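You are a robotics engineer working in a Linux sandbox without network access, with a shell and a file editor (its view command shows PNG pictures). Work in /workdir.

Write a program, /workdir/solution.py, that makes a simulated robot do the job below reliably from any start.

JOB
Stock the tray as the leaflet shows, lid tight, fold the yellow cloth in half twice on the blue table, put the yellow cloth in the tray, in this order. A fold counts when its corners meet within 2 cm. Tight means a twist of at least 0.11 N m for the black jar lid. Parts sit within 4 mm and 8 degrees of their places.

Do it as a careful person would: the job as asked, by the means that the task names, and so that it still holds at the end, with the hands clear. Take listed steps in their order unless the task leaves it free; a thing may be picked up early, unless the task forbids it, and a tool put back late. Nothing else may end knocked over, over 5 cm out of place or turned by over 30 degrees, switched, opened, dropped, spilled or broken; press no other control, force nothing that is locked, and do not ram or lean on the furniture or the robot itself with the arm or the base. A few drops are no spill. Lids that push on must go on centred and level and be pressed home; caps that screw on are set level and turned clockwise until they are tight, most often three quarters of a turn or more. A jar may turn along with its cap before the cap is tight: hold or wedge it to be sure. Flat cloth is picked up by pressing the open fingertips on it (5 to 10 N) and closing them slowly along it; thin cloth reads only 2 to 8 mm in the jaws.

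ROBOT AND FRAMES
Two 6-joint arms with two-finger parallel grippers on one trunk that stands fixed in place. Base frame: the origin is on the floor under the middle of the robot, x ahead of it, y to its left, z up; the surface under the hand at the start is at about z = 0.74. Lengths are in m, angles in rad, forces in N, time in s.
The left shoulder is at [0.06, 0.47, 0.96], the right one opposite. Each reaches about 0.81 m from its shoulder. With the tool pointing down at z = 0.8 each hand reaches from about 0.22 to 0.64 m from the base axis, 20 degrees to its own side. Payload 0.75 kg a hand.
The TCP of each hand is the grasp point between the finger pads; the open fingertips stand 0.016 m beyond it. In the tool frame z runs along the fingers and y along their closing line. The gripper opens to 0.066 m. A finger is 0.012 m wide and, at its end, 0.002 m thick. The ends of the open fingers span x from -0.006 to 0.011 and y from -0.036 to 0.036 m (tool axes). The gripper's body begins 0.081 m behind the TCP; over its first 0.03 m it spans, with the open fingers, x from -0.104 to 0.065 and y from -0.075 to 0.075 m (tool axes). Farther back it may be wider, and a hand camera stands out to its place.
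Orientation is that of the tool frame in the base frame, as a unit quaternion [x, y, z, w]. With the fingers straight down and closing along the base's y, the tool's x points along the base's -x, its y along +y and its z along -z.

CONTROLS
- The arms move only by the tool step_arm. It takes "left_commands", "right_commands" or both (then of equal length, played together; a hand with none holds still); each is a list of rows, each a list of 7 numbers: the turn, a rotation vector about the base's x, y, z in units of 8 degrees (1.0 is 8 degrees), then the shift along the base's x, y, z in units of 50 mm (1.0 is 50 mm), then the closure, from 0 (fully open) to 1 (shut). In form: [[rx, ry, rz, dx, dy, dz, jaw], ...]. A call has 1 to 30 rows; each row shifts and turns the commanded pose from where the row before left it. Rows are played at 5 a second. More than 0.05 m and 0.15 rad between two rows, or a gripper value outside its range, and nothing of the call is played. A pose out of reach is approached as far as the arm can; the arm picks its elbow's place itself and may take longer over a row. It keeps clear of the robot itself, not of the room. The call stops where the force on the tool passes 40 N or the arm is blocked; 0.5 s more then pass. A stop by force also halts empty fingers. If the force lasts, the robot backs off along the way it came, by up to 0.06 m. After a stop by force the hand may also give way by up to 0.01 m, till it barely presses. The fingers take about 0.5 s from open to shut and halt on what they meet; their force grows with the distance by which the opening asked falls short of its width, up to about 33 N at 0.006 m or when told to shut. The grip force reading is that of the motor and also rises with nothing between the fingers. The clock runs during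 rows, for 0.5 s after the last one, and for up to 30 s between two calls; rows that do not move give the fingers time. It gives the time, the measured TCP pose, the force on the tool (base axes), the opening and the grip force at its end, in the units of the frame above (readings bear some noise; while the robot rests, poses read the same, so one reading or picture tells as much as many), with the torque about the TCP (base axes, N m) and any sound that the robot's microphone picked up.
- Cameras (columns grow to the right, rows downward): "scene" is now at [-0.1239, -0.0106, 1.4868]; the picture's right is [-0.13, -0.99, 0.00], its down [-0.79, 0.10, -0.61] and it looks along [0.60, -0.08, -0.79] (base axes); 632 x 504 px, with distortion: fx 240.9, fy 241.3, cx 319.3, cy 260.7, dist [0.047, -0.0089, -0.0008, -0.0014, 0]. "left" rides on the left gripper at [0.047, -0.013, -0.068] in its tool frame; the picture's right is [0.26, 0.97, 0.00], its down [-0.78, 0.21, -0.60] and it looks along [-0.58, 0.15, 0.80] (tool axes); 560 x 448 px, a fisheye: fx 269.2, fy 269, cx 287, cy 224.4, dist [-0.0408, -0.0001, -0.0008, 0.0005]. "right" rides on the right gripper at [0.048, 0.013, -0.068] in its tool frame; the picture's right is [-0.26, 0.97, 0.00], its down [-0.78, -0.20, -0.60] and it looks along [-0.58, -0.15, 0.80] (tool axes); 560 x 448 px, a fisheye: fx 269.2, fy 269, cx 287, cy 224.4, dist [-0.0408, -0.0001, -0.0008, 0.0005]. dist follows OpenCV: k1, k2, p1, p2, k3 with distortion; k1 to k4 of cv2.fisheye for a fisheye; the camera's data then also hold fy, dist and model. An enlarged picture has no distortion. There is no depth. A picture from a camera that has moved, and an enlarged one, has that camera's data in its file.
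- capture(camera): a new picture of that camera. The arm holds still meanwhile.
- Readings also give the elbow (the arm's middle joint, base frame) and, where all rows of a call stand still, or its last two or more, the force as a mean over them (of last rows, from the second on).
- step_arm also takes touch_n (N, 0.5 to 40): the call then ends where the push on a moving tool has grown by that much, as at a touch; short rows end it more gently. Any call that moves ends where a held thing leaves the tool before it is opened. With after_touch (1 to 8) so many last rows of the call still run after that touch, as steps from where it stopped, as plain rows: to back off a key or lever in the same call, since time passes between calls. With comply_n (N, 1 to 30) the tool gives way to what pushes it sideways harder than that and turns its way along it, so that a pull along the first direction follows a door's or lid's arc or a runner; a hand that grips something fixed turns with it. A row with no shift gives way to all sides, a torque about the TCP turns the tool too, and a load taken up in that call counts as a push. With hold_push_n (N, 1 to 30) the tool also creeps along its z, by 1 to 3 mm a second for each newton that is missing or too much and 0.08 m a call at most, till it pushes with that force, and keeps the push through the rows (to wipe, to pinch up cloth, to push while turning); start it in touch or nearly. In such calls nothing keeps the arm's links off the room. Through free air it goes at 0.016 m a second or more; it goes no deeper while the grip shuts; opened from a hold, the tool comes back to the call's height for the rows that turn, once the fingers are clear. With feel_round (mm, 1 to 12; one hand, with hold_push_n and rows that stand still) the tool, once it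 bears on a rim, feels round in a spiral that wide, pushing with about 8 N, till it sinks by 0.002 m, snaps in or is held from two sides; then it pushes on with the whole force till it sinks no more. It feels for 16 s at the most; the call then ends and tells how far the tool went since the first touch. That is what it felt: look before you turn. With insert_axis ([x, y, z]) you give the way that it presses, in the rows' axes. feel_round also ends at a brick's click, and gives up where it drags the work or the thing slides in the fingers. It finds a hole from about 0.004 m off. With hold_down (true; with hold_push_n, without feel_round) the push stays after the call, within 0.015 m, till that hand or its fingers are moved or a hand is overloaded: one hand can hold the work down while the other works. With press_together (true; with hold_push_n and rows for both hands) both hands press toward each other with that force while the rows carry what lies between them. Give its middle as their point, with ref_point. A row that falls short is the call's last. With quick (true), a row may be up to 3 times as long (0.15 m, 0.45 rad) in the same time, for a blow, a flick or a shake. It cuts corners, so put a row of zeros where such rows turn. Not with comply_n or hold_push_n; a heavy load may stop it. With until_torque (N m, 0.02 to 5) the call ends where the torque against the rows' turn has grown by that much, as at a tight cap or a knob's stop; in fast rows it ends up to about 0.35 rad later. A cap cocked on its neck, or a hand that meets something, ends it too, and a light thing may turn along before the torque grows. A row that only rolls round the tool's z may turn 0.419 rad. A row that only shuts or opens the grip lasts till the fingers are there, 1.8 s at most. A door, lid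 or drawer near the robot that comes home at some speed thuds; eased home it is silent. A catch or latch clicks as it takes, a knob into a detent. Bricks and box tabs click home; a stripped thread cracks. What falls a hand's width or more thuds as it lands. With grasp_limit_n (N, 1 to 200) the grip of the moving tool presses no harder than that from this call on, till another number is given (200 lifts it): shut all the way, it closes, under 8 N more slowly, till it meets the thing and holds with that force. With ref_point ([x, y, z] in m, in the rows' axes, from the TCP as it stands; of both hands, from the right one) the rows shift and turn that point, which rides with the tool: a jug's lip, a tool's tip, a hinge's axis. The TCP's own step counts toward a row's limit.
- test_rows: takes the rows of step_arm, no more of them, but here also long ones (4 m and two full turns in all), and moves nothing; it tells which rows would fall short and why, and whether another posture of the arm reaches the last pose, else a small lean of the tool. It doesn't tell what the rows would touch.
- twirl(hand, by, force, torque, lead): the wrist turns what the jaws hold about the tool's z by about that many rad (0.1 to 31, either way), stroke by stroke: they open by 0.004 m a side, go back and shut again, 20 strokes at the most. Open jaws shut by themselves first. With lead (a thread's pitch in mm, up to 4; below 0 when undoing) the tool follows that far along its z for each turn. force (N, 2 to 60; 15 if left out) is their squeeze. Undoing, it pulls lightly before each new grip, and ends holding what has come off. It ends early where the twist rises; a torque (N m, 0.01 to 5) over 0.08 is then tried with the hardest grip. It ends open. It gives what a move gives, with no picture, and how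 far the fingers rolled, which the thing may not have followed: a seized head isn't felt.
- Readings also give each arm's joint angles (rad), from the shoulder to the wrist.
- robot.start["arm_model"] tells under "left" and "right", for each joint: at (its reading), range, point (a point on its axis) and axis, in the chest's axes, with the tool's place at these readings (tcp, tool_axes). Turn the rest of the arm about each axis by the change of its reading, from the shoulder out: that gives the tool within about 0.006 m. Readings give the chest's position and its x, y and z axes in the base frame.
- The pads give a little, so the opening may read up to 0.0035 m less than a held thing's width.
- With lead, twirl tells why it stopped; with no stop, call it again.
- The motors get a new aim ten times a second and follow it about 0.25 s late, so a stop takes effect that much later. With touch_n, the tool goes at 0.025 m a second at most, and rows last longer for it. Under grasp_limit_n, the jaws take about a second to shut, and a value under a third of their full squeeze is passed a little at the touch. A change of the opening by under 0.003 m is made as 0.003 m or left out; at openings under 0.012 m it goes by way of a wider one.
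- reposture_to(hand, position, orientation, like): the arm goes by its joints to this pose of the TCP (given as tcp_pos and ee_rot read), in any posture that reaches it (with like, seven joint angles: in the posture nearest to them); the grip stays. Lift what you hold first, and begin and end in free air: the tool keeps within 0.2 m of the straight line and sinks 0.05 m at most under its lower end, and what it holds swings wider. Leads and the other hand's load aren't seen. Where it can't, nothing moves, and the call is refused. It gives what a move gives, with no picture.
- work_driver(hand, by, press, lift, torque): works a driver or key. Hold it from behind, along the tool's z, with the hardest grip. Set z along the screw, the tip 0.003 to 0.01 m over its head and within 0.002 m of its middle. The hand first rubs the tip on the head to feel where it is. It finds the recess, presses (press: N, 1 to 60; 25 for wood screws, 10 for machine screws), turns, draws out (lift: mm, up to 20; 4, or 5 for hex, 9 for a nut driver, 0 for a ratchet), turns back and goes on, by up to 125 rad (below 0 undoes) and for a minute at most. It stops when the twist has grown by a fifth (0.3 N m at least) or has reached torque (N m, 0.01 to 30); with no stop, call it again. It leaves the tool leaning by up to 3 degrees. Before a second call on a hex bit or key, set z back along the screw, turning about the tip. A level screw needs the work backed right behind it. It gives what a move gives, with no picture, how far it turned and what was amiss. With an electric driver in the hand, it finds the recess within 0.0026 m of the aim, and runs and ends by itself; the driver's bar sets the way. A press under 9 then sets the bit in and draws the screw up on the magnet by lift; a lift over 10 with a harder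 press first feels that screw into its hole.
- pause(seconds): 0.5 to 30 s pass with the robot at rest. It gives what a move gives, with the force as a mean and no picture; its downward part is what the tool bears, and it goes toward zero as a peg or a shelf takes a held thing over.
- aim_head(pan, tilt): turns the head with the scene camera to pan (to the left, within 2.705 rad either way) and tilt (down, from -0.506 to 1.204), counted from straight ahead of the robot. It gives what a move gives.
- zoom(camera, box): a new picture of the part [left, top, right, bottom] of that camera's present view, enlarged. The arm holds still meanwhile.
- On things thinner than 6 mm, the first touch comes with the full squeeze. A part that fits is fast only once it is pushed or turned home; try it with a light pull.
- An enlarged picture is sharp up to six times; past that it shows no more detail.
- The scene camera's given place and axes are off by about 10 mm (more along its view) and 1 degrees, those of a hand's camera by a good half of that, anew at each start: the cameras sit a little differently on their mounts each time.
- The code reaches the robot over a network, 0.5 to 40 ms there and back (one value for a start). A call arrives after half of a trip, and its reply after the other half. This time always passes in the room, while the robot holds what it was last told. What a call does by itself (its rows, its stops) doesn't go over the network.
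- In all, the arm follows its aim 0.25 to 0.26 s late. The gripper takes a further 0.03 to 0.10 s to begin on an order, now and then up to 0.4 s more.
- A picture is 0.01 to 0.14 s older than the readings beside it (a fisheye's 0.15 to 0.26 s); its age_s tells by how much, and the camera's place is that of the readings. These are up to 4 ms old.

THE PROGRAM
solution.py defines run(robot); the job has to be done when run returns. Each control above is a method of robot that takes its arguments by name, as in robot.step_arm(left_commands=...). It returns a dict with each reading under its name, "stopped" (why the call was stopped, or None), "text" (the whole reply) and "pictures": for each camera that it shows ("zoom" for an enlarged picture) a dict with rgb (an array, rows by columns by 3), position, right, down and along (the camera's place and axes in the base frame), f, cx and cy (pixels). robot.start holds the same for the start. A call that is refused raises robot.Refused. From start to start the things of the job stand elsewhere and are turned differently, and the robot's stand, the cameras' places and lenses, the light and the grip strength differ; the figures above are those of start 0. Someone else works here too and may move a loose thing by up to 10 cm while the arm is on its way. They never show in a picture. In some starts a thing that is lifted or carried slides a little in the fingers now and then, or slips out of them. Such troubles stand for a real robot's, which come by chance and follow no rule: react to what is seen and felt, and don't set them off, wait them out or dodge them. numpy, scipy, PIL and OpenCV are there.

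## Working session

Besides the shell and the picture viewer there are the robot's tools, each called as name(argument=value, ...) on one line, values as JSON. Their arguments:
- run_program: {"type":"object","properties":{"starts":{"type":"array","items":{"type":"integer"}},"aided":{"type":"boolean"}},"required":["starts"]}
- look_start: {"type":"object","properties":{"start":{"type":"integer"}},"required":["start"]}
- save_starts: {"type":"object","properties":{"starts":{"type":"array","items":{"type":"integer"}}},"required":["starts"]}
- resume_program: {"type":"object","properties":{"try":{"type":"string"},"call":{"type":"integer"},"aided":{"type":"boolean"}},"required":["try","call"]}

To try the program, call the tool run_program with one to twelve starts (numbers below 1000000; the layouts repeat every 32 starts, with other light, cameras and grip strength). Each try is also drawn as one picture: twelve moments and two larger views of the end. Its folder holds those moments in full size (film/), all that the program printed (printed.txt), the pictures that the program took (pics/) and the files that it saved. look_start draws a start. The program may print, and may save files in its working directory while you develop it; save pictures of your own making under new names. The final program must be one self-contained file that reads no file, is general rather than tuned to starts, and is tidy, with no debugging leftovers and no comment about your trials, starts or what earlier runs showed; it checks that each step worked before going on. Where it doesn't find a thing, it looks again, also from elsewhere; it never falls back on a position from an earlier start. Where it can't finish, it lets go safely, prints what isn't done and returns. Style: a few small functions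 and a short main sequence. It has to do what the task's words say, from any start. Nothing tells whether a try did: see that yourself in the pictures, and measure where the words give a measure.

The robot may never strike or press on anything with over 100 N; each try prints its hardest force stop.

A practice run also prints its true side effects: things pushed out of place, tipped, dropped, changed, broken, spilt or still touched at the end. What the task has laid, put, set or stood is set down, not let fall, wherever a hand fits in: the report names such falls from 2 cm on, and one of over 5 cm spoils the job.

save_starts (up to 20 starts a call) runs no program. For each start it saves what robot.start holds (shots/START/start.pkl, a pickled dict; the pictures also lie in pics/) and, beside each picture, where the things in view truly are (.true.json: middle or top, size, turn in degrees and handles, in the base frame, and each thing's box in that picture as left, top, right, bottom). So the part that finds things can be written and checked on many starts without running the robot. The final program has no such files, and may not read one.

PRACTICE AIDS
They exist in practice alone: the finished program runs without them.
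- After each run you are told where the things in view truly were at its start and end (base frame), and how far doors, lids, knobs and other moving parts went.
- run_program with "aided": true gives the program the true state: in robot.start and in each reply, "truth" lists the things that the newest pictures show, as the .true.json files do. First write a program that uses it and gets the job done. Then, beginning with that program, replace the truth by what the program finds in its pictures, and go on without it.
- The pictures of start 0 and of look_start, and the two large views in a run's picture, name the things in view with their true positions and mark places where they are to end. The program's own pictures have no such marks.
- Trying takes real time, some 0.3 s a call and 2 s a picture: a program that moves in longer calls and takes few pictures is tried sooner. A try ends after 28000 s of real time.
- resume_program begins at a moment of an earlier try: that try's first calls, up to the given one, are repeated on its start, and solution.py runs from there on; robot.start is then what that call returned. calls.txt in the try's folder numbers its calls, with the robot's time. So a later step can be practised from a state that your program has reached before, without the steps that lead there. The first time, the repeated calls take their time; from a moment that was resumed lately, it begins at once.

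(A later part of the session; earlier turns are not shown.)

```bash
cd /workdir; cat src/85_handling.py
```

```text
# ---------------------------------------------------------------- handling the cloth

TIPS = np.array([0.002, 0, 0.016])  # the fingertips in tool axes
SPANS = {1: 0.03, 2: 0.049, 4: 0.05}  # by layers: how far apart the fingers are set down for a pinch
PRELOAD = 2
SPRING = 0.011  # how far a pinched edge springs out when the fingers let go


class Pick(namedtuple("Pick", "cost spot pose span")):
    """A tool pose from which the fingers, set down a span apart, pinch the cloth at a spot."""

    def moved(self, by):
        return self._replace(pose=shifted(self.pose, by), spot=self.spot._replace(at=self.spot.at + by, rim=self.spot.rim + by))


def fingertips(arm):
    return apply(arm.pose, TIPS)


def level(point, height=0.0):
    return np.r_[point[:2], TABLE + height]


def holding(*arms):
    return all(arm.closure == 1 and arm.width > 0.0008 for arm in arms)


def heading_of(arm, turn=0.0):
    """The hand's heading after turning it by some degrees, as far as its wrist can roll all over the table."""
    ahead = bearing(arm.pose[:3, 3] - arm.shoulder)
    heading = ahead + wrapped(bearing(np.cross(arm.pose[:3, 1], UP)) - ahead) + turn
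    return np.clip(heading, -130 - 35 * arm.sign, 130 - 35 * arm.sign)


def reaching(arm, grip):
    """Tool pose for this pose of the fingertips, tilted outward as far as the reach needs."""
    axis = unit(np.cross(grip[:3, 3] - arm.shoulder, UP))
    poses = [nudged(grip, np.r_[0, 0, 0, np.radians(tilt) * axis]) @ frame(-TIPS) for tilt in range(0, 75, 3)]
    return next((pose for pose in poses if arm.stretch(pose) < REACH - 0.018), poses[-1])


def carry(grips, way, speed=0.2):
    """Take the cloth through the poses of the way, in which `grips` gives each hand's fingertips."""
    def misses(pose):
        return max(length(fingertips(arm) - (pose @ grip)[:3, 3]) for arm, grip in grips.items())

    for _ in range(3):  # near the end of its reach, an arm's own friction can stop a move
        stopped = together({arm: [reaching(arm, pose @ grip) for pose in way] for arm, grip in grips.items()}, speed)
        if not stopped or not holding(*grips):
            break
        way = way[np.argmin([misses(pose) for pose in way]):]
    if not holding(*grips) or misses(way[-1]) > 0.025:
        raise Trouble("the cloth could not be carried")


def draw_along(arm, points, turn=0.0, speed=0.2):
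    carry({arm: tool((0, 0, 0), heading_of(arm, turn))}, [frame(point) for point in points], speed)


def pinching(bench, arm, spot, heading, lean, things):
    """A way to close the fingers over the rim at a spot, with the outer one on the table."""
    span, rise = SPANS[spot.layers], THICK * (spot.layers - 0.4)
    centre = frame(level(spot.at + (0.008 - span / 2) * spot.out, rise / 2), rise / span * np.cross(UP, spot.out))
    toe = TIPS + (np.clip(lean / 800, -0.006, 0.007), 0, 0)  # a leaning finger stands on its corner
    pose = centre @ tool((0, 0, 0), heading, lean) @ frame(-toe)
    roll = abs(wrapped(heading - bearing(spot.at - arm.shoulder))) / 90
    cost = effort(arm, pose, span, things) if bench.on_table(spot.at + 0.008 * spot.out) else np.inf
    return Pick(cost + abs(lean) / 12 + roll ** 2, spot, pose, span)


def best_pinching(bench, arm, spots, headings=None, leans=(0, 10, 20, -10, -20, 28, 36)):
    things, best = bench.obstacles(), Pick(np.inf, None, None, None)
    for lean in leans:
        for spot in spots if abs(lean) / 12 < best.cost else ():
            picks = [pinching(bench, arm, spot, heading, lean, things) for heading in headings or bearing(spot.out) + np.array([90, -90])]
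            best = min(best, *picks, key=lambda pick: pick.cost)
    return best


def bearing_down(*arms):
    """Options of a move that presses straight down, for which the soft arms must be aimed aslant."""
    return {"hold_push_n": 6, "insert_axis": unit(sum(unit(arm.give(-UP)) for arm in arms)).tolist()}


def sweep(arm, spot):
    """Bear down on the open fingertips and close them, while the inner one keeps its place and the outer one the table."""
    arm.play(arm.rest(5), **bearing_down(arm))
    start, span, arm.drive[1] = arm.pose, arm.width, 1
    inward, rise = np.array([0, -np.sign(start[:3, 1] @ spot.out), 0]) / 2, THICK * (spot.layers - 0.4)
    pivot = frame(apply(start, TIPS + span * inward) + arm.give(-PRELOAD * spot.out))
    widths = np.linspace(span, 0, 10)
    rolls = [rise * (1 / max(width, 0.018) - 1 / span) * np.cross(UP, spot.out) for width in widths]
    poses = [pivot @ frame(turn=roll) @ frame(turn=turn_of(start)) @ frame(-TIPS - width * inward) for width, roll in zip(widths, rolls)]
    rows, arm.closure = arm.rows(poses + poses[-1:], [1] * 11), 1.0
    rows = [row[:6] + [float(1 - width / OPEN)] for row, width in zip(rows, [span, *widths])]
    stopped = arm.play(rows + arm.rest(2), **bearing_down(arm))
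    trace("sweep", arm.side, arm.width, "moved", np.round(1000 * (fingertips(arm) - apply(start, TIPS)), 1), "of", round(500 * span), arm.force, (stopped or "")[:40])  #DEV
    return stopped


def pinch(bench, arm, pick):
    """Pinch the cloth up where the hand's camera finds the spot; gives whether the hand holds it."""
    for attempt in range(3 * (pick.cost < np.inf)):
        arm.closure = 1 - pick.span / OPEN
        bench.travel(arm, arm.within_reach(pick.pose @ frame((0, 0, -0.09))))
        radius = length(pick.spot.rim - pick.spot.at).max() + 0.06
        shift, miss = Outline(bench, arm.look(), pick.spot.at, radius, pick.spot.layers).shift_of(pick.spot)
        trace("spot", arm.side, pick.spot.at, np.round(shift * 1000), round(miss * 1000, 1))  #DEV
        pick = pick.moved(shift)
        arm.move(raised(pick.pose, 0.03))
        arm.lower(shifted(pick.pose, unit(arm.give(UP)) * (0.004 + 0.001 * pick.spot.layers)))
        if sweep(arm, pick.spot):
            sweep(arm, pick.spot)
        trace("off", np.round(1000 * (fingertips(arm) - apply(pick.pose, TIPS) + pick.span / 2 * pick.spot.out), 1))  #DEV
        arm.move(raised(arm.pose, 0.01), speed=0.1)
        arm.look(); trace("pinch", arm.side, pick.spot.at, round(bearing(pick.spot.out)), np.round(pick.pose[:3, 2], 2), "width", arm.width, attempt, "tips", fingertips(arm), "truth", cloth_truth(arm))  #DEV
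        if holding(arm):
            return True
        release(arm, width=pick.span)
        pick = pick.moved(-0.006 * pick.spot.out)
    return False


def pinch_all(bench, picks):
    return all(pinch(bench, arm, pick) for arm, pick in picks.items())


def release(*arms, width=0.04):
    for arm in arms:
        arm.closure = 1 - width / OPEN
    poses = {arm: raised(arm.pose, width / 2 * abs(arm.pose[2, 1])) for arm in arms}  # a tilted hand's lower finger sinks
    together({arm: [pose] * 4 + [arm.within_reach(pose @ frame((0, 0, -up))) for up in (0.04, 0.1)] for arm, pose in poses.items()}, 0.12)


def put_down(bench):
    """Whatever the hands still hold of the cloth, lay it on the free table."""
    for arm in bench.arms[::-1]:
        if holding(arm) and not (arm is bench.right and holding(bench.left)):
            way = [level(fingertips(arm), 0.4), bench.spot(0.12, 0.15, 0.4), bench.spot(0.25, 0.22 + 0.1 * arm.sign, 0.04)]
            together({arm: [reaching(arm, tool(point, heading_of(arm))) for point in way]})
        release(arm)
        bench.park(arm)


def aside(bench, y, least):
    """How far from the tray to work so as to be at this y between the arms, but at least so far."""
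    return max(y - bench.spot(0, 0)[1], least)


def between(bench):
    """The level pose between the two pinches whose y axis points from the right one to the left one."""
    left, right = map(fingertips, bench.arms)
    return frame((left + right) / 2, np.radians(bearing(left - right) - 90) * UP)


def lay(bench, grips, stage, path):
    """Hang the cloth over the path's first (x, z) in the stage's axes, and draw its lower part along the table."""
    start, way = between(bench), [stage @ frame((x, 0, z)) for x, z in path]
    start[2, 3] = max(start[2, 3] + 0.1, TABLE + 0.14)
    carry(grips, [nudged(start, part * gap(start, way[0])) for part in np.linspace(0, 1, 5)] + way[1:2])
    carry(grips, way[2:], 0.12)


def lay_over_edge(bench, grips, y, drop):
    """Let the cloth hang by this drop before the table, and draw it over the near edge."""
    path = (0.07, drop + 0.05), (-0.03, drop + 0.03), (-0.03, drop - 0.05), (0.1, drop - 0.09), (drop - 0.025, 0.11)
    lay(bench, grips, frame(bench.spot(0, y), turn_of(bench.desk)), path)


def lay_out(bench, margin, drop):
    """Lay the cloth out from whatever the hands hold; the right one keeps this margin from the tray."""
    yaw, span = bearing(bench.desk[:3, 0]), min(length(fingertips(bench.left) - fingertips(bench.right)), 0.34)
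    turn = wrapped(yaw - bearing(between(bench)[:3, 0]))
    trace("apart", round(span, 3), round(turn))  #DEV
    lay_over_edge(bench, {arm: tool((0, arm.sign * span / 2, 0), heading_of(arm, turn) - yaw) for arm in bench.arms}, margin + span / 2, drop)


def set_down(bench):
    """Draw the cloth out to its end, lower it as far as there is room for the hands, and open the right one."""
    things, paths = bench.obstacles(), {}
    for arm in bench.arms:
        poses = [reaching(arm, tool(level(fingertips(arm) + (0.12 - z) * 0.7 * bench.desk[:3, 0], z), heading_of(arm)))
                 for z in np.arange(0.02, 0.1, 0.01)]
        paths[arm] = [next((pose for pose in poses if clearance(pose, 0.05, things) > 0.008), arm.pose)]
    together(paths, 0.12)
    release(bench.right)


# ---------------------------------------------------------------- spreading the cloth

def shake_out(bench, anchor):
    """Lift the cloth by a tip with the left hand, let it hang, and draw it out on the table, keeping hold.

    What lies farthest from where it was held before (the anchor) is likely to be a corner. Gives the tip's doubt."""
    arm, way, outline = bench.left, unit(bench.spot(0.3, 0.4) - bench.spot(0, 0)), see_cloth(bench)
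    tips, choices = list(outline.tips()), []
    fars = [0.2 if anchor is None else length(tip.at - anchor) for tip in tips]
    for tip, far in zip(tips, fars):
        pick = best_pinching(bench, arm, outline.spots(tip))
        doubt = min(tip.doubt, 1) if far > max(0.25, max(fars) - 0.02) else tip.doubt + 1
        choices.append((pick.cost / 4 + doubt + 5 * (far < 0.12), doubt, pick))
    for _, doubt, pick in sorted(choices, key=lambda c: c[0])[:4]:
        if pinch(bench, arm, pick):
            start = bench.spot(0.03, aside(bench, -0.135, 0.02))
            draw_along(arm, [level(fingertips(arm), 0.04), level((pick.spot.at + outline.centre) / 2, 0.25)])
            path = [(0.12, 0.48), (0, 0.48), (0.03, 0.44), (0.13, 0.39), (0.29, 0.23), (0.445, 0.04), (0.465, 0.02)]
            turn = wrapped(2 * (bearing(way) - bearing(pick.spot.out))) / 2
            draw_along(arm, [level(start + far * way, z) for far, z in path], turn, 0.17)
            return doubt
    raise Trouble("the cloth could not be picked up")


def best_chord(bench, outline, anchor):
    """The picks by which the cloth is likeliest to hang open, with none for the left hand if it keeps its anchor.

    Gives them with the doubts that the left and the right one are at corners, or None if no pair will do."""
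    left, right = bench.arms
    tips, weight, best = list(outline.tips()), np.clip(3 * (1 - outline.share), 0.3, 1.5), (11, None)
    lefts = [({left: best_pinching(bench, left, outline.spots(tip))}, tip) for tip in tips] + [({}, anchor)] * bool(anchor)
    for tip in tips:
        pick = best_pinching(bench, right, outline.spots(tip))
        for picks, other in lefts:
            chord = other.at - tip.at
            far, doubts = length(chord), min(tip.doubt, 3) + min(other.doubt, 3)
            if far > 0.35 and other is anchor and outline.share < 0.7:  # opposite corners would fold it in two
                side = best_pinching(bench, right, outline.beside(tip, 0.09))
                best = min(best, (side.cost / 4 + doubts + 2, ({right: side}, other.doubt, 3)), key=lambda b: b[0])
            if 0.18 < far < 0.35 and chord @ bench.desk[:3, 1] > -0.05:
                cost = pick.cost / 4 + sum(p.cost / 4 + 1.5 for p in picks.values()) + weight * doubts
                cost += abs(far - 0.305) / 0.04 + outline.bulge(tip.at, other.at) / 0.01 + 4 * (far < 0.29 and outline.share > 0.6)
                best = min(best, (cost, ({**picks, right: pick}, other.doubt, tip.doubt)), key=lambda b: b[0])
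    trace("chord", round(best[0], 1), best[1] and [p.spot.at for p in best[1][0].values()], best[1] and best[1][1:])  #DEV
    return best[1]


def free_edge(bench, outline):
    """The picks at the two ends of the cloth's near edge, if that lies flat, whole and within reach."""
    end = outline.end(-bench.desk[:3, 0], 0.06)
    trace("step", round(outline.share, 2), "end", round(end.width, 3), round(end.flaw, 3), round(bearing(end.pose[:3, 0])))  #DEV
    if outline.share > 0.6 and abs(end.width - SIDE) < 0.02 and end.flaw < 0.02:
        picks = {arm: best_pinching(bench, arm, [outline.on_end(end, arm.sign, INSET)], [bearing(end.pose[:3, 0]) + 90 * arm.sign])
                 for arm in bench.arms}
        return picks if all(pick.cost < np.inf for pick in picks.values()) else None


def spread(bench):
    """Open the cloth out until one of its edges lies free towards the robot; gives the picks at its two ends."""
    left, doubt, lays = bench.left, 3, 0
    for _ in range(16):
        bench.park(*[arm for arm in bench.arms if not holding(arm)])
        outline, anchor = see_cloth(bench), Tip(level(fingertips(left)), None, doubt) if holding(left) else None
        snap(bench, "spread", outline)  #DEV
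        edge = free_edge(bench, outline)
        chord = best_chord(bench, outline, anchor) if not edge and lays < 4 else None
        if anchor and (not chord or left in chord[0]):
            release(left)
        if edge:
            return edge
        if not chord:
            bench.park()
            doubt, lays = shake_out(bench, anchor and anchor.at), 0
        elif pinch_all(bench, chord[0]):
            margin, drop = (0.05, 0.29) if chord[2] < 2 or outline.share > 0.7 else (0.1, 0.26)
            lay_out(bench, aside(bench, -0.11, margin), drop)
            set_down(bench)
            doubt, lays = chord[1] + 0.5, lays + 1
        else:
            release(*chord[0])
            lays += 0.5
    raise Trouble("the cloth could not be spread out")


# ---------------------------------------------------------------- folding the cloth

def take_end(bench, picks, most, stances):
    """Pinch an end of the cloth with both hands; gives their grips, at most so far apart, with these headings and leans."""
    if not pinch_all(bench, picks):
        raise Trouble("the cloth could not be picked up")
    span = min(length(fingertips(bench.left) - fingertips(bench.right)) + 0.004, most)
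    return {arm: tool((0, arm.sign * span / 2, 0), *stance) for arm, stance in zip(bench.arms, stances)}


def fold_back(bench, grips, layers, sideways):
    """Bring the held end back onto the one that trails on the table, and let go; gives the cloth's outline."""
    held, outline = between(bench), see_cloth(bench, layers)
    end = outline.end(-held[:3, 0])
    snap(bench, "lay", outline)  #DEV
    trace("trailing", layers, round(end.width, 3), round(end.flaw, 3), round(bearing(end.pose[:3, 0])), apply(inv(end.pose), held[:3, 3]).round(3), end.pose[:3, 3].round(4))  #DEV
    if abs(end.width - SIDE / layers) > 0.02 or end.flaw > 0.022 or apply(inv(end.pose), held[:3, 3])[0] > -0.2:
        raise Trouble("the cloth did not lie flat")
    goal = end.pose @ frame((-SPRING, -sideways(end), 0), np.pi * UP)
    carry(grips, [goal @ frame((x, 0, z)) for x, z in ((0.14, 0.115), (0.05, 0.065), (0, 0.004 + 0.004 * layers))], 0.1)
    snap(bench, "held")  #DEV
    release(*grips, width=SPANS[layers])
    bench.park()
    return see_cloth(bench, 2 * layers)


def first_fold(bench):
    """Fold the cloth so that its corners meet near the robot."""
    grips = take_end(bench, spread(bench), SIDE - 2 * INSET, ((-90, 0), (90, 0)))
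    lay_over_edge(bench, grips, aside(bench, 0.06, 0.2), 0.3)
    outline = fold_back(bench, grips, 1, lambda end: 0)
    snap(bench, "fold1", outline)  #DEV
    return outline


def bear_on(bench, grips, width):
    """Press on the cloth with the fingertips at these poses, so far apart."""
    for arm, grip in grips.items():
        arm.closure, pose = 1 - width / OPEN, reaching(arm, grip)
        bench.travel(arm, arm.within_reach(raised(pose, 0.035)))
        arm.lower(raised(pose, 0.006))
    play_both({arm: arm.rest(5) for arm in grips}, **bearing_down(*grips))
    for arm in grips:
        arm.drive[1] = 1
        trace("bear", arm.side, fingertips(arm), np.round(1000 * (fingertips(arm) - grips[arm][:3, 3]), 1), arm.force)  #DEV


def lift(*arms):
    together({arm: [arm.within_reach(raised(arm.pose, 0.04))] for arm in arms}, 0.12)


def turn_strip(bench, outline):
    """Slide the strip round under two fingertips, till its right end faces the robot."""
    start = outline.end(-bench.desk[:3, 0], 0.1).pose @ frame((-SIDE / 4, 0, 0), np.pi * UP)
    goal = frame(bench.spot(0.185, aside(bench, 0.085, 0.2), start[2, 3] - TABLE), turn_of(bench.desk) - np.pi / 2 * UP)
    grips = {arm: tool((0, 0.12 * arm.sign, 0), 130 - 40 * arm.sign) for arm in bench.arms}
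    bear_on(bench, {arm: start @ grip for arm, grip in grips.items()}, 0)
    way = [nudged(start, gap(start, goal) * np.repeat([min(1.4 * part, 1), part], 3)) for part in np.linspace(0, 1, 7)[1:]]
    spots = {arm: shifted(grip, apply(inv(start), fingertips(arm)) - grip[:3, 3]) for arm, grip in grips.items()}
    together({arm: [reaching(arm, pose @ grip) for pose in way] for arm, grip in spots.items()}, 0.11, **bearing_down(*grips))
    lift(*grips)
    bench.park()
    outline = see_cloth(bench, 2)
    snap(bench, "turned", outline)  #DEV
    return outline


def second_fold(bench, outline):
    """Fold the strip with the hands leaning apart, so that its corners meet near the robot."""
    end, insets, stances = outline.end(-bench.desk[:3, 0], 0.25), (0.019, 0.012), ((90, -15), (-90, -15))
    trace("strip", round(outline.share, 3), round(end.width, 3), round(end.flaw, 3), round(bearing(end.pose[:3, 0])), end.pose[:3, 3].round(4))  #DEV
    picks = {arm: best_pinching(bench, arm, [outline.on_end(end, arm.sign, inset)], [bearing(end.pose[:3, 0]) + 180 + heading],
                                (lean, lean - 6, lean - 12)) for arm, inset, (heading, lean) in zip(bench.arms, insets, stances)}
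    grips = take_end(bench, picks, SIDE / 2 - sum(insets), stances)
    snap(bench, "gathered")  #DEV
    carry(grips, [between(bench) @ frame((0.03, 0, 0.06))], 0.12); snap(bench, "lifted")  #DEV
    lay_over_edge(bench, grips, aside(bench, -0.01, 0.115), 0.285)
    outline = fold_back(bench, grips, 2, lambda end: end.width / 2 - insets[0] - 0.003 - grips[bench.left][1, 3])
    snap(bench, "fold2", outline)  #DEV
    return outline


def pat(bench, outline):
    """Press the packet's open end flat."""
    end = outline.end(-bench.desk[:3, 0])
    for inside, inset in ((0.02, 0.052), (0.008, 0.042)):
        bear_on(bench, {bench.left: end.pose @ tool((-inside, inset - end.width / 2, 0), 180)}, OPEN)
        lift(bench.left)
    bench.park()
    outline = see_cloth(bench, 4)
    snap(bench, "patted", outline)  #DEV
    return outline


def stow(bench, outline):
    """Draw the folded cloth by its last crease round and over the tray's wall, so that its layers stay flat."""
    arm, end = bench.right, outline.end(bench.desk[:3, 0])
    spot = outline.on_end(end, 1, end.width / 2)
    if not pinch(bench, arm, best_pinching(bench, arm, [spot], [bearing(spot.out) + 90], (12, 20, 28))):
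        raise Trouble("the folded cloth could not be picked up")
    well, height = bench.tray.pose @ frame((*Tray.WELL, 0)), 0.05
    (x, y, _), yaw = apply(inv(well), spot.at - SIDE / 4 * spot.out), np.radians(wrapped(bearing(spot.out) - bearing(well[:3, 0])))
    way = [frame((x - x * np.sin(a), y + x - x * np.cos(a), height), (yaw * (1 - a / 1.57) - a) * UP) for a in np.linspace(0, 1.57, 6)]
    way += [frame((0, y, z), -1.57 * UP) for y, z in ((0.03, height), (-0.005, 0.02))]
    carry({arm: tool((SIDE / 4 - 0.042, 0, 0), 90, 12)}, [well @ pose for pose in way], 0.08)
    release(arm, width=0.05)
```

```bash
cd /workdir; cat src/30_arm.py; cat src/80_cloth.py; cat dev/harness.py
```

```text
# ---------------------------------------------------------------- arms

OPEN = 0.066
WRIST, REACH = (0, 0, -0.2), 0.594  # the wrist in tool axes, and how far from the shoulder it may go
PINCH = np.array([0.002, 0, 0.01])  # where in tool axes the fingers take hold
BODY = np.array([(-0.12, 0, -0.081), (0.068, 0, -0.058), (0, 0.078, -0.08), (0, -0.078, -0.08)])  # its corners
JOINTS = [0, 1, 3, 4, 5, 6]
SLACK = np.array([1.5, 13, 5, 2, 2.5, 1.5]) * 1e-3  # how far friction lets each joint trail its aim (rad)
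STIFFNESS = np.array([60, 265, 227, 10, 37, 10])  # of each joint (N m/rad)
# spread of an arm's errors: joint zeros, place and turn of its base, place and turn of its camera
ARM_SPREAD = np.r_[0.03, 0.02, 0.02, 0.08, 0.04, 0.05, [0.004] * 3, [0.01] * 3, [0.006] * 3, [0.008] * 3]


def hand_distance(points, width):
    """Rough distance of points (tool axes) from a gripper that is open by `width`."""
    x, y, z = np.moveaxis(points, -1, 0)
    y, back = np.abs(y), 0.016 - z
    out = y - width / 2

    def box(x0, x1, half, z0, z1):
        return np.max([x0 - x, x - x1, y - half, z0 - z, z - z1], 0)

    fingers = np.max([-back, back - 0.1, -out, 0.9 * (out - np.minimum(0.003 + 0.48 * back, 0.04)),
                      -x - 0.006 - 0.2 * back, 0.9 * (x - np.minimum(0.007 + 0.45 * back, 0.035))], 0)
    return np.min([fingers, box(-0.035, 0.04, 0.078, -0.25, -0.08), box(0.035, 0.068, 0.028, -0.1, -0.058),
                   box(-0.12, 0, 0.026, -0.15, -0.081)], 0)


class Arm:
    """One arm: its calibrated kinematics and its moves. All poses are true poses, not readings."""

    def __init__(self, robot, side):
        self.robot, self.side = robot, side
        model = robot.start["arm_model"][side]
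        chest = np.array(robot.start["chest position"])
        self.zero = np.array(model["at"])[JOINTS]
        self.pivots = np.array(model["point"])[JOINTS] + chest
        self.axes = unit(np.array(model["axis"])[JOINTS])
        self.home = frame(model["tcp"] + chest, Rotation.from_matrix(np.array(model["tool_axes"]).T).as_rotvec())
        self.shoulder = self.pivots[1]
        self.sign = np.sign(self.shoulder[1])
        self.limits = np.array(model["range"])[JOINTS] + [0.04, -0.04]
        self.limits[2, 0] = 0.6  # never quite stretched out
        self.error = np.zeros(len(ARM_SPREAD))
        self.camera = inv(self.read_pose(robot.start)) @ stated_pose(robot.start["pictures"][side])
        self.reply, self.closure, self.drive = robot.start, 0.0, np.zeros(6)

    def read_pose(self, reply):
        return frame(reply[self.side + "_tcp_pos"], Rotation.from_quat(reply[self.side + "_ee_rot"]).as_rotvec())

    def chain(self, q):
        """Nominal tool pose and Jacobian at the joint angles q."""
        pose, pivots, axes = np.eye(4), [], []
        for pivot, axis, angle in zip(self.pivots, self.axes, q - self.zero):
            pivots.append(apply(pose, pivot))
            axes.append(pose[:3, :3] @ axis)
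            link = frame(turn=axis * angle)
            link[:3, 3] = pivot - link[:3, :3] @ pivot
            pose = pose @ link
        pose = pose @ self.home
        return pose, np.vstack([np.cross(axes, pose[:3, 3] - np.array(pivots)).T, np.transpose(axes)])

    def base(self, error):
        return frame(self.shoulder + error[6:9], error[9:12]) @ frame(-self.shoulder)

    def correction(self, q, error):
        """What turns a pose read at the joint angles q into the true one."""
        return self.base(error) @ self.chain(q + error[:6])[0] @ inv(self.chain(q)[0])

    def camera_correction(self, q, error):
        read = self.chain(q)[0]
        mount = nudged(self.camera, error[12:]) @ inv(self.camera)
        return self.correction(q, error) @ read @ mount @ inv(read)

    @property
    def q(self):
        return np.array(self.reply[self.side + "_joint angles"])[JOINTS]

    @property
    def pose(self):
        return self.correction(self.q, self.error) @ self.read_pose(self.reply)

    @property
    def width(self):
        return self.reply[self.side + "_grip_width"]

    @property
    def force(self):
        return np.array(self.reply[self.side + "_ft_force"])

    def pose_at(self, q):
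        return self.base(self.error) @ self.chain(q + self.error[:6])[0]

    def joints_for(self, pose, q=None):
        """Joint readings at which the tool has this pose, searched from q, and whether it gets there."""
        pose = inv(self.base(self.error)) @ pose
        if q is None:
            wrist, sense = apply(pose, WRIST) - self.shoulder, self.axes[0, 2]
            elbow = 0.2 + 2 * np.arccos(min(length(wrist) / 0.606, 0.99))
            shoulder = 1.47 - elbow / 2 - np.arcsin(wrist[2] / length(wrist))
            q = np.array([np.radians(bearing(wrist)) * sense, shoulder, elbow, 0, 0, 0])
            q[3:] = Rotation.from_rotvec(turn_of(inv(self.chain(q)[0]) @ pose)).as_euler("ZYZ") * [sense, 1, sense]
        else:
            q = q + self.error[:6]
        for _ in range(20):
            now, jacobian = self.chain(q)
            miss = gap(now, pose)
            if length(miss) < 1e-5:
                break
            step = np.linalg.solve(jacobian.T @ jacobian + 1e-5 * np.eye(6), jacobian.T @ miss)
            q = q + step * min(1, 0.4 / np.abs(step).max())
        return q - self.error[:6], length(miss) < 1e-3

    def stretch(self, pose):
        return length(apply(pose, WRIST) - self.shoulder)

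    def strain(self, pose):
        """How awkward this pose is for the arm: 0 at ease, infinite out of reach."""
        if not 0.22 < self.stretch(pose) < REACH:
            return np.inf
        q, found = self.joints_for(pose)
        if not found or q[4] < 0.25 or np.any(q < self.limits[:, 0]) or np.any(q > self.limits[:, 1]):
            return np.inf
        return max(self.stretch(pose) - 0.55, 0) * 25 + max(0.6 - q[4], 0) * 3 + (q[3] / 2) ** 2 + (q[5] / 2.5) ** 2

    def within_reach(self, pose):
        out = apply(pose, WRIST) - self.shoulder
        level = length(out[:2])
        return shifted(pose, -np.r_[out[:2], 0] / level * max(level - np.sqrt((REACH - 0.002) ** 2 - out[2] ** 2), 0))

    def swing(self, start, end):
        """Poses on the way from start to end when the joints turn evenly."""
        a, b = self.joints_for(start, self.q)[0], self.joints_for(end)[0]
        way = gap(start, end)
        count = int(max(length(way[:3]) / 0.04, np.abs(b - a).max() / 0.13, length(way[3:]) / 0.13)) + 1
        return [self.pose_at(a + (b - a) * k / count) for k in range(count + 1)]

    def aim(self, q):
        """The commanded pose that holds the joints at q against sag and friction."""
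        sag = np.array([0, -0.012 - 0.016 * np.sin(q[1] + 0.2), -0.01, 0, 0.002, 0])
        return self.chain(q + sag + SLACK * self.drive)[0]

    def rows(self, poses, counts):
        """Rows that take the tool through these poses, with so many rows for each."""
        true, q, rows = self.pose, self.joints_for(self.pose, self.q)[0], []
        aim = self.aim(q)
        for pose, count in zip(poses, counts):
            for k in range(1, count + 1):
                before, q = q, self.joints_for(nudged(true, gap(true, pose) * k / count), q)[0]
                self.drive = np.where(np.abs(q - before) > 0.001, np.sign(q - before), self.drive)
                step, aim = gap(aim, self.aim(q)), self.aim(q)
                parts = int(max(length(step[:3]) / 0.049, length(step[3:]) / 0.145)) + 1
                rows += [np.r_[step[3:] / np.radians(8), step[:3] / 0.05] / parts] * parts
            true = pose
        return [[*map(float, row), self.closure] for row in rows]

    def counts(self, poses, speed):
        """How many rows each leg through the poses takes at this speed."""
        ways = [gap(start, end) for start, end in zip([self.pose, *poses], poses)]
        return [int(max(length(way[:3]) * 5, length(way[3:]) * 1.6) / speed) + 1 for way in ways]

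    def play(self, rows, **options):
        return play_both({self: rows}, **options)

    def rest(self, count=1):
        return [[0.0] * 6 + [self.closure]] * count

    def move(self, *poses, speed=0.2, **options):
        """Go through the poses in straight lines; gives why the move was stopped, if it was."""
        stopped = self.play(self.rows(poses, self.counts(poses, speed)), **options)
        trace("move", self.side, np.round(poses[-1][:3, 3], 4), np.round(gap(poses[-1], self.pose) * ([1e3] * 3 + [57] * 3), 1), self.force, self.width, stopped or "")  #DEV
        return stopped

    def lower(self, pose):
        """Go down to the pose in shrinking steps that correct sideways; gives whether nothing halted the hand."""
        stalls = 0
        while (height := self.pose[2, 3] - pose[2, 3]) > 0.0012 and stalls < 3:
            down = min(height, max(height / 2, 0.004), 0.015)
            stopped = self.move(raised(pose, height - down), speed=0.08)
            stalls = 3 if stopped else (stalls + 1) * (self.pose[2, 3] - pose[2, 3] > height - 0.3 * down)
        return height < 0.004

    def way(self, direction):
        """A true direction in the axes of the rows."""
        q = self.joints_for(shifted(self.pose, 0.005 * direction), self.q)[0]
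        return unit(gap(self.chain(self.joints_for(self.pose, self.q)[0])[0], self.chain(q)[0])[:3])

    def give(self, force):
        """How far beyond a thing the tool must be aimed to push on it with this force."""
        slopes = self.chain(self.q)[1][:3]
        return slopes @ (force @ slopes / STIFFNESS)

    def nudge(self, shift):
        """One plain row for a small true shift."""
        return [0.0, 0.0, 0.0, *map(float, self.way(unit(shift)) * length(shift) / 0.05), self.closure]

    def press(self, force, rows=None, **options):
        """Bear down with this force, at rest or through the rows."""
        stopped = self.play(rows or self.rest(5), hold_push_n=force, insert_axis=self.way(-UP).tolist(), **options)
        trace("press", self.side, np.round(self.pose[:3, 3], 4), self.force, self.reply[self.side + "_ft_torque"], self.width, (stopped or "")[:70])  #DEV
        self.drive[1] = 1
        return stopped

    def ease(self):
        """Take the push away again, without lifting."""
        for _ in range(4):
            if self.force[2] > 5:
                self.play([self.nudge(UP * min(self.force[2] - 2, 15) / 1000)])

    def grip(self, width, wait=4, **options):
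        self.closure = float(np.clip(1 - width / OPEN, 0, 1))
        self.play(self.rest(wait), **options)
        return self.width

    def look(self, box=None):
        self.play(self.rest())
        q = self.q
        if box is None:
            picture = self.robot.capture(camera=self.side)["pictures"][self.side]
        else:
            picture = self.robot.zoom(camera=self.side, box=box)["pictures"]["zoom"]
        view = View(picture, self.camera_correction(q, self.error), self.pose, self.width)
        view.q = q
        return view


def play_both(rows, **options):
    """Play each arm's rows at once; gives why they were stopped, if they were."""
    most = max(map(len, rows.values()))
    for i in range(0, most, 30):
        reply = next(iter(rows)).robot.step_arm(**options, **{
            arm.side + "_commands": (rows[arm] + arm.rest(most))[i:min(i + 30, most)] for arm in rows})
        for arm in rows:
            arm.reply = reply
        if reply["stopped"]:
            break
    return reply["stopped"]


def together(paths, speed=0.2, **options):
    """Take both hands through their poses at once; `paths` gives equally many for each arm."""
    counts = np.max([arm.counts(poses, speed) for arm, poses in paths.items()], 0)
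    stopped = play_both({arm: arm.rows(poses, counts) for arm, poses in paths.items()}, **options)
    for arm, poses in paths.items(): trace("move2", arm.side, np.round(poses[-1][:3, 3], 4), np.round(gap(poses[-1], arm.pose) * ([1e3] * 3 + [57] * 3), 1), arm.force, arm.width, stopped or "")  #DEV
    return stopped


# ---------------------------------------------------------------- seeing the cloth

SIDE, THICK = 0.32, 0.002  # of the square cloth
INSET = 0.011  # how far from a corner its edge is pinched

Spot = namedtuple("Spot", "at out layers rim")  # a place on the rim, the way out from there, and the rim round it
End = namedtuple("End", "pose width flaw")  # x points out of the middle of a square end; how far it is from square
Tip = namedtuple("Tip", "at sides doubt")  # the doubt is under 1.5 for a true corner lying flat


class Outline:
    """The cloth's outline on the table in one picture."""

    def __init__(self, bench, view, centre=(0.53, 0.1), radius=0.46, layers=1):
        grid = plane_grid(np.subtract(centre[:2], radius), np.add(centre[:2], radius), 0.001, TABLE + THICK * layers)
        pixels = view.project(grid)
        rgb = sample(view.smooth, pixels)
        yellow = (rgb[..., 0] + rgb[..., 1] - 2 * rgb[..., 2]) / (rgb.sum(-1) + 15) > 0.17
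        shown = view.contains(pixels) & bench.on_table(grid, 0.002) & ~bench.tray.covers(grid - (0.012, 0, 0), 0.014)
        yellow = cv2.morphologyEx(np.uint8(yellow & shown & (rgb.sum(-1) > 75)), cv2.MORPH_OPEN, np.ones((2, 2)), anchor=(0, 0))
        rims = cv2.findContours(largest(yellow > 0), cv2.RETR_EXTERNAL, cv2.CHAIN_APPROX_NONE)[0]
        if not rims or len(rims[0]) < 100:
            raise Trouble("the cloth was not found")
        j, i = rims[0][:, 0].T
        self.share, self.centre = cv2.contourArea(rims[0]) / 1e6 / SIDE ** 2, grid[i, j].mean(0)
        free = cv2.erode(np.uint8(shown), np.ones((5, 5)), borderValue=0)[i, j] & ~view.hidden(grid[i, j])
        along = np.cumsum(np.r_[0, length(np.diff(cv2.blur(grid[i, j], (1, 5)), axis=0))])
        even = np.searchsorted(along, np.arange(0, along[-1], 0.001))
        self.points, self.free, self.view, self.layers = grid[i, j][even], free[even] > 0, view, layers

    def tips(self):
        """The outline's pointed places."""
        points = self.points
        before, after = np.roll(points, 12, 0) - points, np.roll(points, -12, 0) - points
        sharp = (unit(before) * unit(after)).sum(1)
        peaks = sharp == np.max([np.roll(sharp, k) for k in range(-10, 11)], 0)
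        for k in np.flatnonzero(peaks & (sharp > -0.7) & (np.cross(before, after)[:, 2] < 0)):
            arms = [(k + way * np.arange(4, 24)) % len(points) for way in (1, -1)]
            if self.free[np.concatenate(arms)].all():
                middles = np.array([points[arm].mean(0) for arm in arms])
                sides = unit([np.linspace(-1, 1, len(arm)) @ (points[arm] - points[k]) for arm in arms])
                bent = max(np.cross(points[arm] - middle, side)[:, 2].std() for arm, middle, side in zip(arms, middles, sides))
                meet = middles[0] + sides[0] * np.linalg.lstsq(sides.T * [1, -1], middles[1] - middles[0], rcond=None)[0][0]
                blunt, angle = length(points - meet).min(), np.degrees(np.arccos(np.clip(sides[0] @ sides[1], -1, 1)))
                at = meet if blunt < 0.003 else points[k]
                doubt = max(blunt + 2 * bent - 0.003, 0) / 0.002 + abs(angle - 90) / 10 + self.creases(at, sides)
                yield Tip(at, sides, doubt)

    def creases(self, at, sides):
        """How strongly shadows of folds or other layers show just inside a tip."""
        patch = at + plane_grid((0.004, 0.004), (0.036, 0.036), 0.001, 0)[..., :2] @ sides
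        shade = np.log(blur(sample(self.view.rgb, self.view.project(patch))[..., :2].sum(-1), 1.5) + 1)
        return np.clip((np.percentile(np.hypot(*np.gradient(shade)), 95) - 0.01) / 0.015, 0, 2.5)

    def spot(self, at, out, around=0.045):
        return Spot(at, out, self.layers, self.points[length(self.points - at) < around][::round(around / 0.015)])

    def spots(self, tip):
        """The two places beside a tip where the fingers can close along one of its sides."""
        wide = max(abs(np.cross(*tip.sides)[2]), 0.6)
        return [self.spot(tip.at + INSET / wide * edge, -side) for edge, side in (tip.sides, tip.sides[::-1])]

    def on_end(self, end, side, inset):
        """The place on a square end this far from its left (1) or right (-1) corner, as seen from outside."""
        return self.spot(apply(end.pose, (0, side * (inset - end.width / 2), 0)), end.pose[:3, 0])

    def beside(self, tip, far):
        """The two places on the rim this far from a tip."""
        k = length(self.points - tip.at).argmin()
        runs = [self.points[(k + round(way * far * 1000) + np.array([-15, 0, 15])) % len(self.points)] for way in (1, -1)]
        return [self.spot(at, unit(np.cross(after - before, UP))) for before, at, after in runs]

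    def bulge(self, start, end):
        """How far the rim keeps from the straight line between two of its places."""
        return cKDTree(self.points).query(np.linspace(start, end, 12)[2:-2])[0].max()

    def shift_of(self, spot):
        """How far the rim round a spot has to be shifted to lie on this outline, and how well it then does."""
        shifts = plane_grid((-0.03, -0.03), (0.03, 0.03), 0.001, 0).reshape(-1, 3)
        rim = spot.rim[self.view.contains(self.view.project(spot.rim))]
        misses = np.minimum(cKDTree(self.points).query(rim + shifts[:, None])[0], 0.006).mean(1)
        best = (misses + 0.02 * length(shifts)).argmin()
        return shifts[best], misses[best]

    def end(self, out, depth=0.1):
        """The best fit of a square end that faces about this way."""
        fits = []
        for turn in np.radians(bearing(out) + np.arange(-40, 40.1, 0.5)):
            x, y, _ = apply(frame(turn=-turn * UP), self.points).T
            x, y = x[x > x.max() - depth], y[x > x.max() - depth]
            front, left, right = (np.median(v[v > v.max() - 0.015]) for v in (x, y, -y))
            misses = np.abs([x - front, y - left, y + right]).min(0)
            pose = frame(turn=turn * UP) @ frame((front, (left - right) / 2, self.centre[2]))
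            fits.append((np.minimum(misses, 0.008).mean(), pose, left + right))
        _, pose, width = min(fits, key=lambda fit: fit[0])
        edge = [(0, y, 0) for y in np.linspace(-width, width, 30) / 2] + [(-0.035, y / 2, 0) for y in (-width, width)]
        return End(pose, width, cKDTree(self.points).query(apply(pose, edge))[0].max())


def see_cloth(bench, layers=1):
    return Outline(bench, bench.look(bench.spot(0.2, 0.3), 0.33), layers=layers)


import pickle, time, os, sys, traceback
np.set_printoptions(precision=4, suppress=True, linewidth=200)
REC = None
def trace(*a):
    if REC: REC.log(*a)
    elif os.environ.get('TRACE'): print(*a)
def keep(name, thing):
    if REC: pickle.dump(thing, open(f'{REC.n:04d}_{name}.pkl', 'wb'))
def draw(name, image):
    if REC: cv2.imwrite(f'{REC.n:04d}_{name}.png', np.uint8(np.clip(image, 0, 255))[..., ::-1])
def truth(name):
    return REC.truth.get(name)
class Rec:
    def __init__(s, robot):
        global REC
        REC = s; s.truth = {}
        s._r = robot; s.Refused = robot.Refused; s.start = robot.start; s.n = 0; s.t0 = time.time()
        s.f = open('log.pkl', 'wb'); s.txt = open('log.txt', 'w'); s._dump('start', {}, robot.start); s.last = robot.start
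    def _dump(s, name, kw, r):
        q = {k: v for k, v in r.items() if k != 'pictures'}
        q['pictures'] = {k: {a: b for a, b in v.items() if a != 'rgb'} for k, v in r.get('pictures', {}).items()}
        for k, v in r.get('pictures', {}).items(): cv2.imwrite(f'p{s.n:04d}_{k}.png', np.asarray(v['rgb'])[..., ::-1], [cv2.IMWRITE_PNG_COMPRESSION, 1])
        for t in r.get('truth', None) or []: s.truth[t['name']] = t
        pickle.dump((s.n, name, kw, q), s.f); s.f.flush()
    def log(s, *a):
        print(f'[{s.n} t={s.last.get("time", 0):.0f}]', *a, file=s.txt, flush=True)
    def __getattr__(s, name):
        fn = getattr(s._r, name)
        def call(**kw):
            r = fn(**kw); s.n += 1; s._dump(name, kw, r)
            if 'time' in r: s.last = r
            return r
        return call

def checkpoint(b, name):
    import copy
    robot = b.robot; b.robot = None
    for a in b.arms: a.robot = None; a.reply = {k: v for k, v in a.reply.items() if k != 'pictures'}
    head = b.head; b.head = dict(head, rgb=np.zeros(np.shape(head['rgb']), np.uint8))
    import zlib
    plain = lambda o: dict(o.__dict__)
    state = dict(plain(b), arms=None, left=plain(b.left), right=plain(b.right), tray=b.tray.pose, parts=[p.pose for p in b.parts], loose=[p.name for p in b.loose], truth=REC.truth)
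    open(f'{REC.n:04d}_{name}.state', 'wb').write(zlib.compress(pickle.dumps(state)))
    b.robot = robot; b.head = head
    for a in b.arms: a.robot = robot
def restore(robot, blob):
    import zlib, base64
    state = pickle.loads(zlib.decompress(base64.b64decode(blob) if isinstance(blob, str) else blob))
    b = Bench.__new__(Bench); b.__dict__.update(state); b.robot = robot
    if REC: REC.truth = {**state['truth'], **REC.truth}
    for side in ('left', 'right'):
        a = Arm.__new__(Arm); a.__dict__.update(state[side]); a.robot = robot; setattr(b, side, a)
    b.arms = (b.left, b.right); b.tray = Tray(state['tray']); b.parts = make_parts()
    for p, pose in zip(b.parts, state['parts']): p.pose = pose
    b.loose = [p for p in b.parts if p.name in state['loose']]
    return b
def report(*names):
    for n in names or ('white tester jar','black jar lid','tester spray','orange roll-on','massage stick','wooden tray'):
        t=truth(n)
        if t: trace('truth',{k:v for k,v in t.items() if k not in('box','size','foot_top_z')})
def cloth_truth(arm=None):
    t=truth('yellow cloth')
    if not t: return None
    return np.array(t['own_corners']).round(3).tolist(), t['lies_open']
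def gaps():
    c=np.array(truth('yellow cloth')['own_corners']); return [round(1000*length(c[i]-c[j])) for i,j in ((0,1),(1,2),(2,3),(3,0),(0,2),(1,3))]
def snap(b,name,outline=None):
    if not REC: return
    if outline and name=='spread': v=outline.view
    elif name=='end': v=b.look(apply(b.tray.pose,(-0.03,0,0)),0.13)
    elif name in('fold1','fold2','turned','patted'): v=b.look(outline.centre,0.16 if name in('fold1','turned') else 0.11)
    else: v=b.look(b.spot(0.18,0.1 if name!='hang' else -0.1,0.08 if name in('hang','lay') else 0),0.3 if name=='lay' else 0.22)
    t=truth('yellow cloth')
    if name=='spread' and b.robot.last['time']>VARIANT.get('limit',380): raise Trouble('practice time is up')
    trace('snap',name,cloth_truth(),gaps(),[(a.side,fingertips(a).round(3),a.width) for a in b.arms if holding(a)])
    img=np.uint8(v.rgb).copy(); px=lambda p:tuple(int(round(u)) for u in v.project(p))
    if outline and name=='spread':
        for p in outline.points[::4]: cv2.circle(img,px(p),0,(255,0,255),-1)
        for tip in outline.tips():
            cv2.circle(img,px(tip.at),4,(255,0,0) if tip.doubt<1.5 else (0,0,0),1); cv2.putText(img,f'{tip.doubt:.1f}',px(tip.at-unit(tip.sides.sum(0))*0.015),0,0.5,(255,255,255),1,cv2.LINE_AA)
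    for k,c in enumerate(t['own_corners'] if t else []):
        cv2.circle(img,px(c),2,(0,255,0),-1); cv2.putText(img,f'{k}',px(np.add(c,(-0.015,0.0,0))),0,0.55,(0,255,0),1,cv2.LINE_AA)
    cv2.putText(img,f'{REC.n} {name} {t["lies_open"]} {[g for g in gaps() if g<100] if name not in ("spread","lay") else ""}',(3,20),0,0.7,(255,255,255),2,cv2.LINE_AA)
    draw('snap',img)
def clear_table(b):
    NAMES=dict(zip('jar lid spray roll-on stick'.split(),('white tester jar','black jar lid','tester spray','orange roll-on','massage stick')))
    for again in range(3):
        try: b.survey(b.loose[0])
        except Trouble: pass
        missed=[]
        for part in sorted([p for p in b.loose if p.pose is not None],key=lambda p:-p.height*(p.pose[2,2]>0.5)):
            things=b.obstacles(part)
            c,arm,hand=min(((effort(a,h,opening(part),things)+abs(l)/15,a,h) for a in b.arms for l,h in holds(part,part.pose)[::2]),key=lambda c:c[0])
            if c==np.inf: missed.append(part); continue
            other=b.left if arm is b.right else b.right; b.park(other)
            arm.closure=1-opening(part,0.025)/OPEN
            b.travel(arm,arm.within_reach(raised(hand,0.07))); arm.move(raised(hand,0.02),hand)
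            if arm.grip(0,3)<0.006: missed.append(part); arm.move(arm.within_reach(raised(hand,0.12))); continue
            arm.move(arm.within_reach(raised(hand,0.12)),tool((b.desk[0,3]-0.045,0.15*arm.sign,0.87),bearing(-hand[:3,0])),speed=0.24)
            if arm.width<0.006: missed.append(part)
            arm.grip(OPEN,2)
            part.pose=None
        for p in missed: p.pose=None
        b.loose=missed
        if not missed: break
    b.loose=[]; b.heap=np.zeros((0,3))
def resumed(robot):
    t,call,closure,blob=min(STATES,key=lambda s:abs(s[0]-robot.start['time']))
    robot=Rec(robot); robot.n=call; b=restore(robot,blob)
    for a in b.arms: a.reply=robot.start; a.closure=closure.get(a.side,a.closure)
    return b
```

resume_program(try="032_start0", call=198, aided=true)

```text
start 0: the program ran to its end; ended at 399 s after 67 calls; force stops 1, the hardest at 40 N; side effects: trial jar on the floor; trial lid on the floor; trial stick on the floor; trial spray on the floor; trial roller on the floor; picture: runs/034_start0/film.png
truly, at the start (base frame, m): white tester jar middle [0.428, 0.024, 0.766], turned -115.0 degrees; tester spray middle [0.358, 0.119, 0.779], turned 15.0 degrees; orange roll-on middle [0.615, 0.052, 0.775], turned -66.0 degrees; massage stick middle [0.475, -0.083, 0.749], turned -88.0 degrees; black jar lid middle [0.501, 0.01, 0.747], turned -99.0 degrees; yellow cloth middle [0.541, 0.269, 0.758], its own corners [[0.503, 0.198, 0.741], [0.442, 0.336, 0.742], [0.588, 0.251, 0.767], [0.619, 0.146, 0.741]], 29% lying open; blue table top [0.546, 0.018, 0.74], turned 90.0 degrees; tray top [0.416, -0.282, 0.746], turned -90.0 degrees; wooden tray middle [0.45, -0.282, 0.755], turned -90.0 degrees; red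 coupling middle [0.516, 0.572, 0.748], turned 90.0 degrees
truly, at the end (base frame, m): yellow cloth middle [0.412, -0.281, 0.751], its own corners [[0.485, -0.213, 0.75], [0.475, -0.208, 0.758], [0.496, -0.205, 0.75], [0.486, -0.218, 0.752]], 26% lying open; blue table top [0.546, 0.018, 0.74], turned 90.0 degrees; tray top [0.416, -0.282, 0.746], turned -90.0 degrees; spray carton middle [0.346, -0.56, 0.756], turned -6.0 degrees; soap middle [0.461, -0.56, 0.75], turned -6.0 degrees; red coupling middle [0.516, 0.572, 0.748], turned 90.0 degrees; wooden tray middle [0.45, -0.282, 0.755], turned -90.0 degrees; gift box inner wall middle [0.446, -0.673, 0.741], turned to -0.0 degrees (shut 90.0, open 0.0); blue coupling middle [0.461, 0.672, 0.748], turned 90.0 degrees; balm tin middle [0.551, -0.565, 0.749], turned -90.0 degrees; gift box right front ear middle [0.325, -0.726, 0.741], turned to -0.0 degrees (shut 90.0, open 0.0); gift box wall top middle [0.446, -0.7, 0.741], turned to -0.0 degrees (shut 90.0, open 0.0); gift box front wall middle [0.446, -0.728, 0.741], turned to -0.0 degrees (shut 90.0, open 0.0)
truly, parts that move: gift box inner wall turns from 90 (shut) to 0 (open) degrees: -0 at the start, -0 to -0 on the way, -0 at the end; gift box right front ear turns from 90 (shut) to 0 (open) degrees: -0 at the start, -0 to -0 on the way, -0 at the end; gift box wall top turns from 90 (shut) to 0 (open) degrees: -0 at the start, -0 to -0 on the way, -0 at the end; gift box front wall turns from 90 (shut) to 0 (open) degrees: -0 at the start, -0 to -0 on the way, -0 at the end
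```

resume_program(try="032_start1", call=185, aided=true)

```text
start 1: the program ran to its end; ended at 394 s after 69 calls; force stops 3, the hardest at 40 N; side effects: trial jar on the floor; trial lid on the floor; trial stick on the floor; trial spray on the floor; trial roller broken; picture: runs/035_start1/film.png
truly, at the start (base frame, m): white tester jar middle [0.428, 0.22, 0.766], turned 163.0 degrees; tester spray middle [0.39, 0.119, 0.779], turned -48.0 degrees; orange roll-on middle [0.472, 0.031, 0.775], turned -25.0 degrees; massage stick middle [0.454, -0.083, 0.749], turned -62.0 degrees; black jar lid middle [0.347, 0.009, 0.747], turned 91.0 degrees; yellow cloth middle [0.548, 0.353, 0.757], its own corners [[0.504, 0.285, 0.741], [0.478, 0.408, 0.769], [0.589, 0.332, 0.768], [0.615, 0.229, 0.742]], 28% lying open; blue table top [0.546, 0.018, 0.74], turned 90.0 degrees; tray top [0.416, -0.282, 0.746], turned -90.0 degrees; wooden tray middle [0.45, -0.282, 0.755], turned -90.0 degrees
truly, at the end (base frame, m): white tester jar middle [0.55, 0.439, 0.022], turned 159.0 degrees; black jar lid middle [0.217, 0.168, 0.01], turned 140.0 degrees; yellow cloth middle [0.416, -0.282, 0.75], its own corners [[0.505, -0.226, 0.749], [0.495, -0.218, 0.753], [0.505, -0.221, 0.747], [0.483, -0.202, 0.75]], 26% lying open; blue table top [0.546, 0.018, 0.74], turned 90.0 degrees; tray top [0.42, -0.305, 0.746], turned -87.0 degrees; spray carton middle [0.346, -0.56, 0.756], turned -6.0 degrees; soap middle [0.461, -0.56, 0.75], turned -6.0 degrees; wooden tray middle [0.454, -0.304, 0.755], turned -87.0 degrees; red coupling middle [0.516, 0.572, 0.748], turned 90.0 degrees; balm tin middle [0.551, -0.565, 0.749], turned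 -90.0 degrees; gift box inner wall middle [0.446, -0.673, 0.741], turned to -0.0 degrees (shut 90.0, open 0.0); blue coupling middle [0.461, 0.672, 0.748], turned 90.0 degrees; gift box right front ear middle [0.326, -0.726, 0.741], turned to -0.0 degrees (shut 90.0, open 0.0); gift box wall top middle [0.446, -0.7, 0.741], turned to -0.0 degrees (shut 90.0, open 0.0); gift box front wall middle [0.446, -0.727, 0.741], turned to -0.0 degrees (shut 90.0, open 0.0)
truly, parts that move: gift box inner wall turns from 90 (shut) to 0 (open) degrees: -0 at the start, -0 to -0 on the way, -0 at the end; gift box right front ear turns from 90 (shut) to 0 (open) degrees: -0 at the start, -0 to -0 on the way, -0 at the end; gift box wall top turns from 90 (shut) to 0 (open) degrees: -0 at the start, -0 to -0 on the way, -0 at the end; gift box front wall turns from 90 (shut) to 0 (open) degrees: -0 at the start, -0 to -0 on the way, -0 at the end
```

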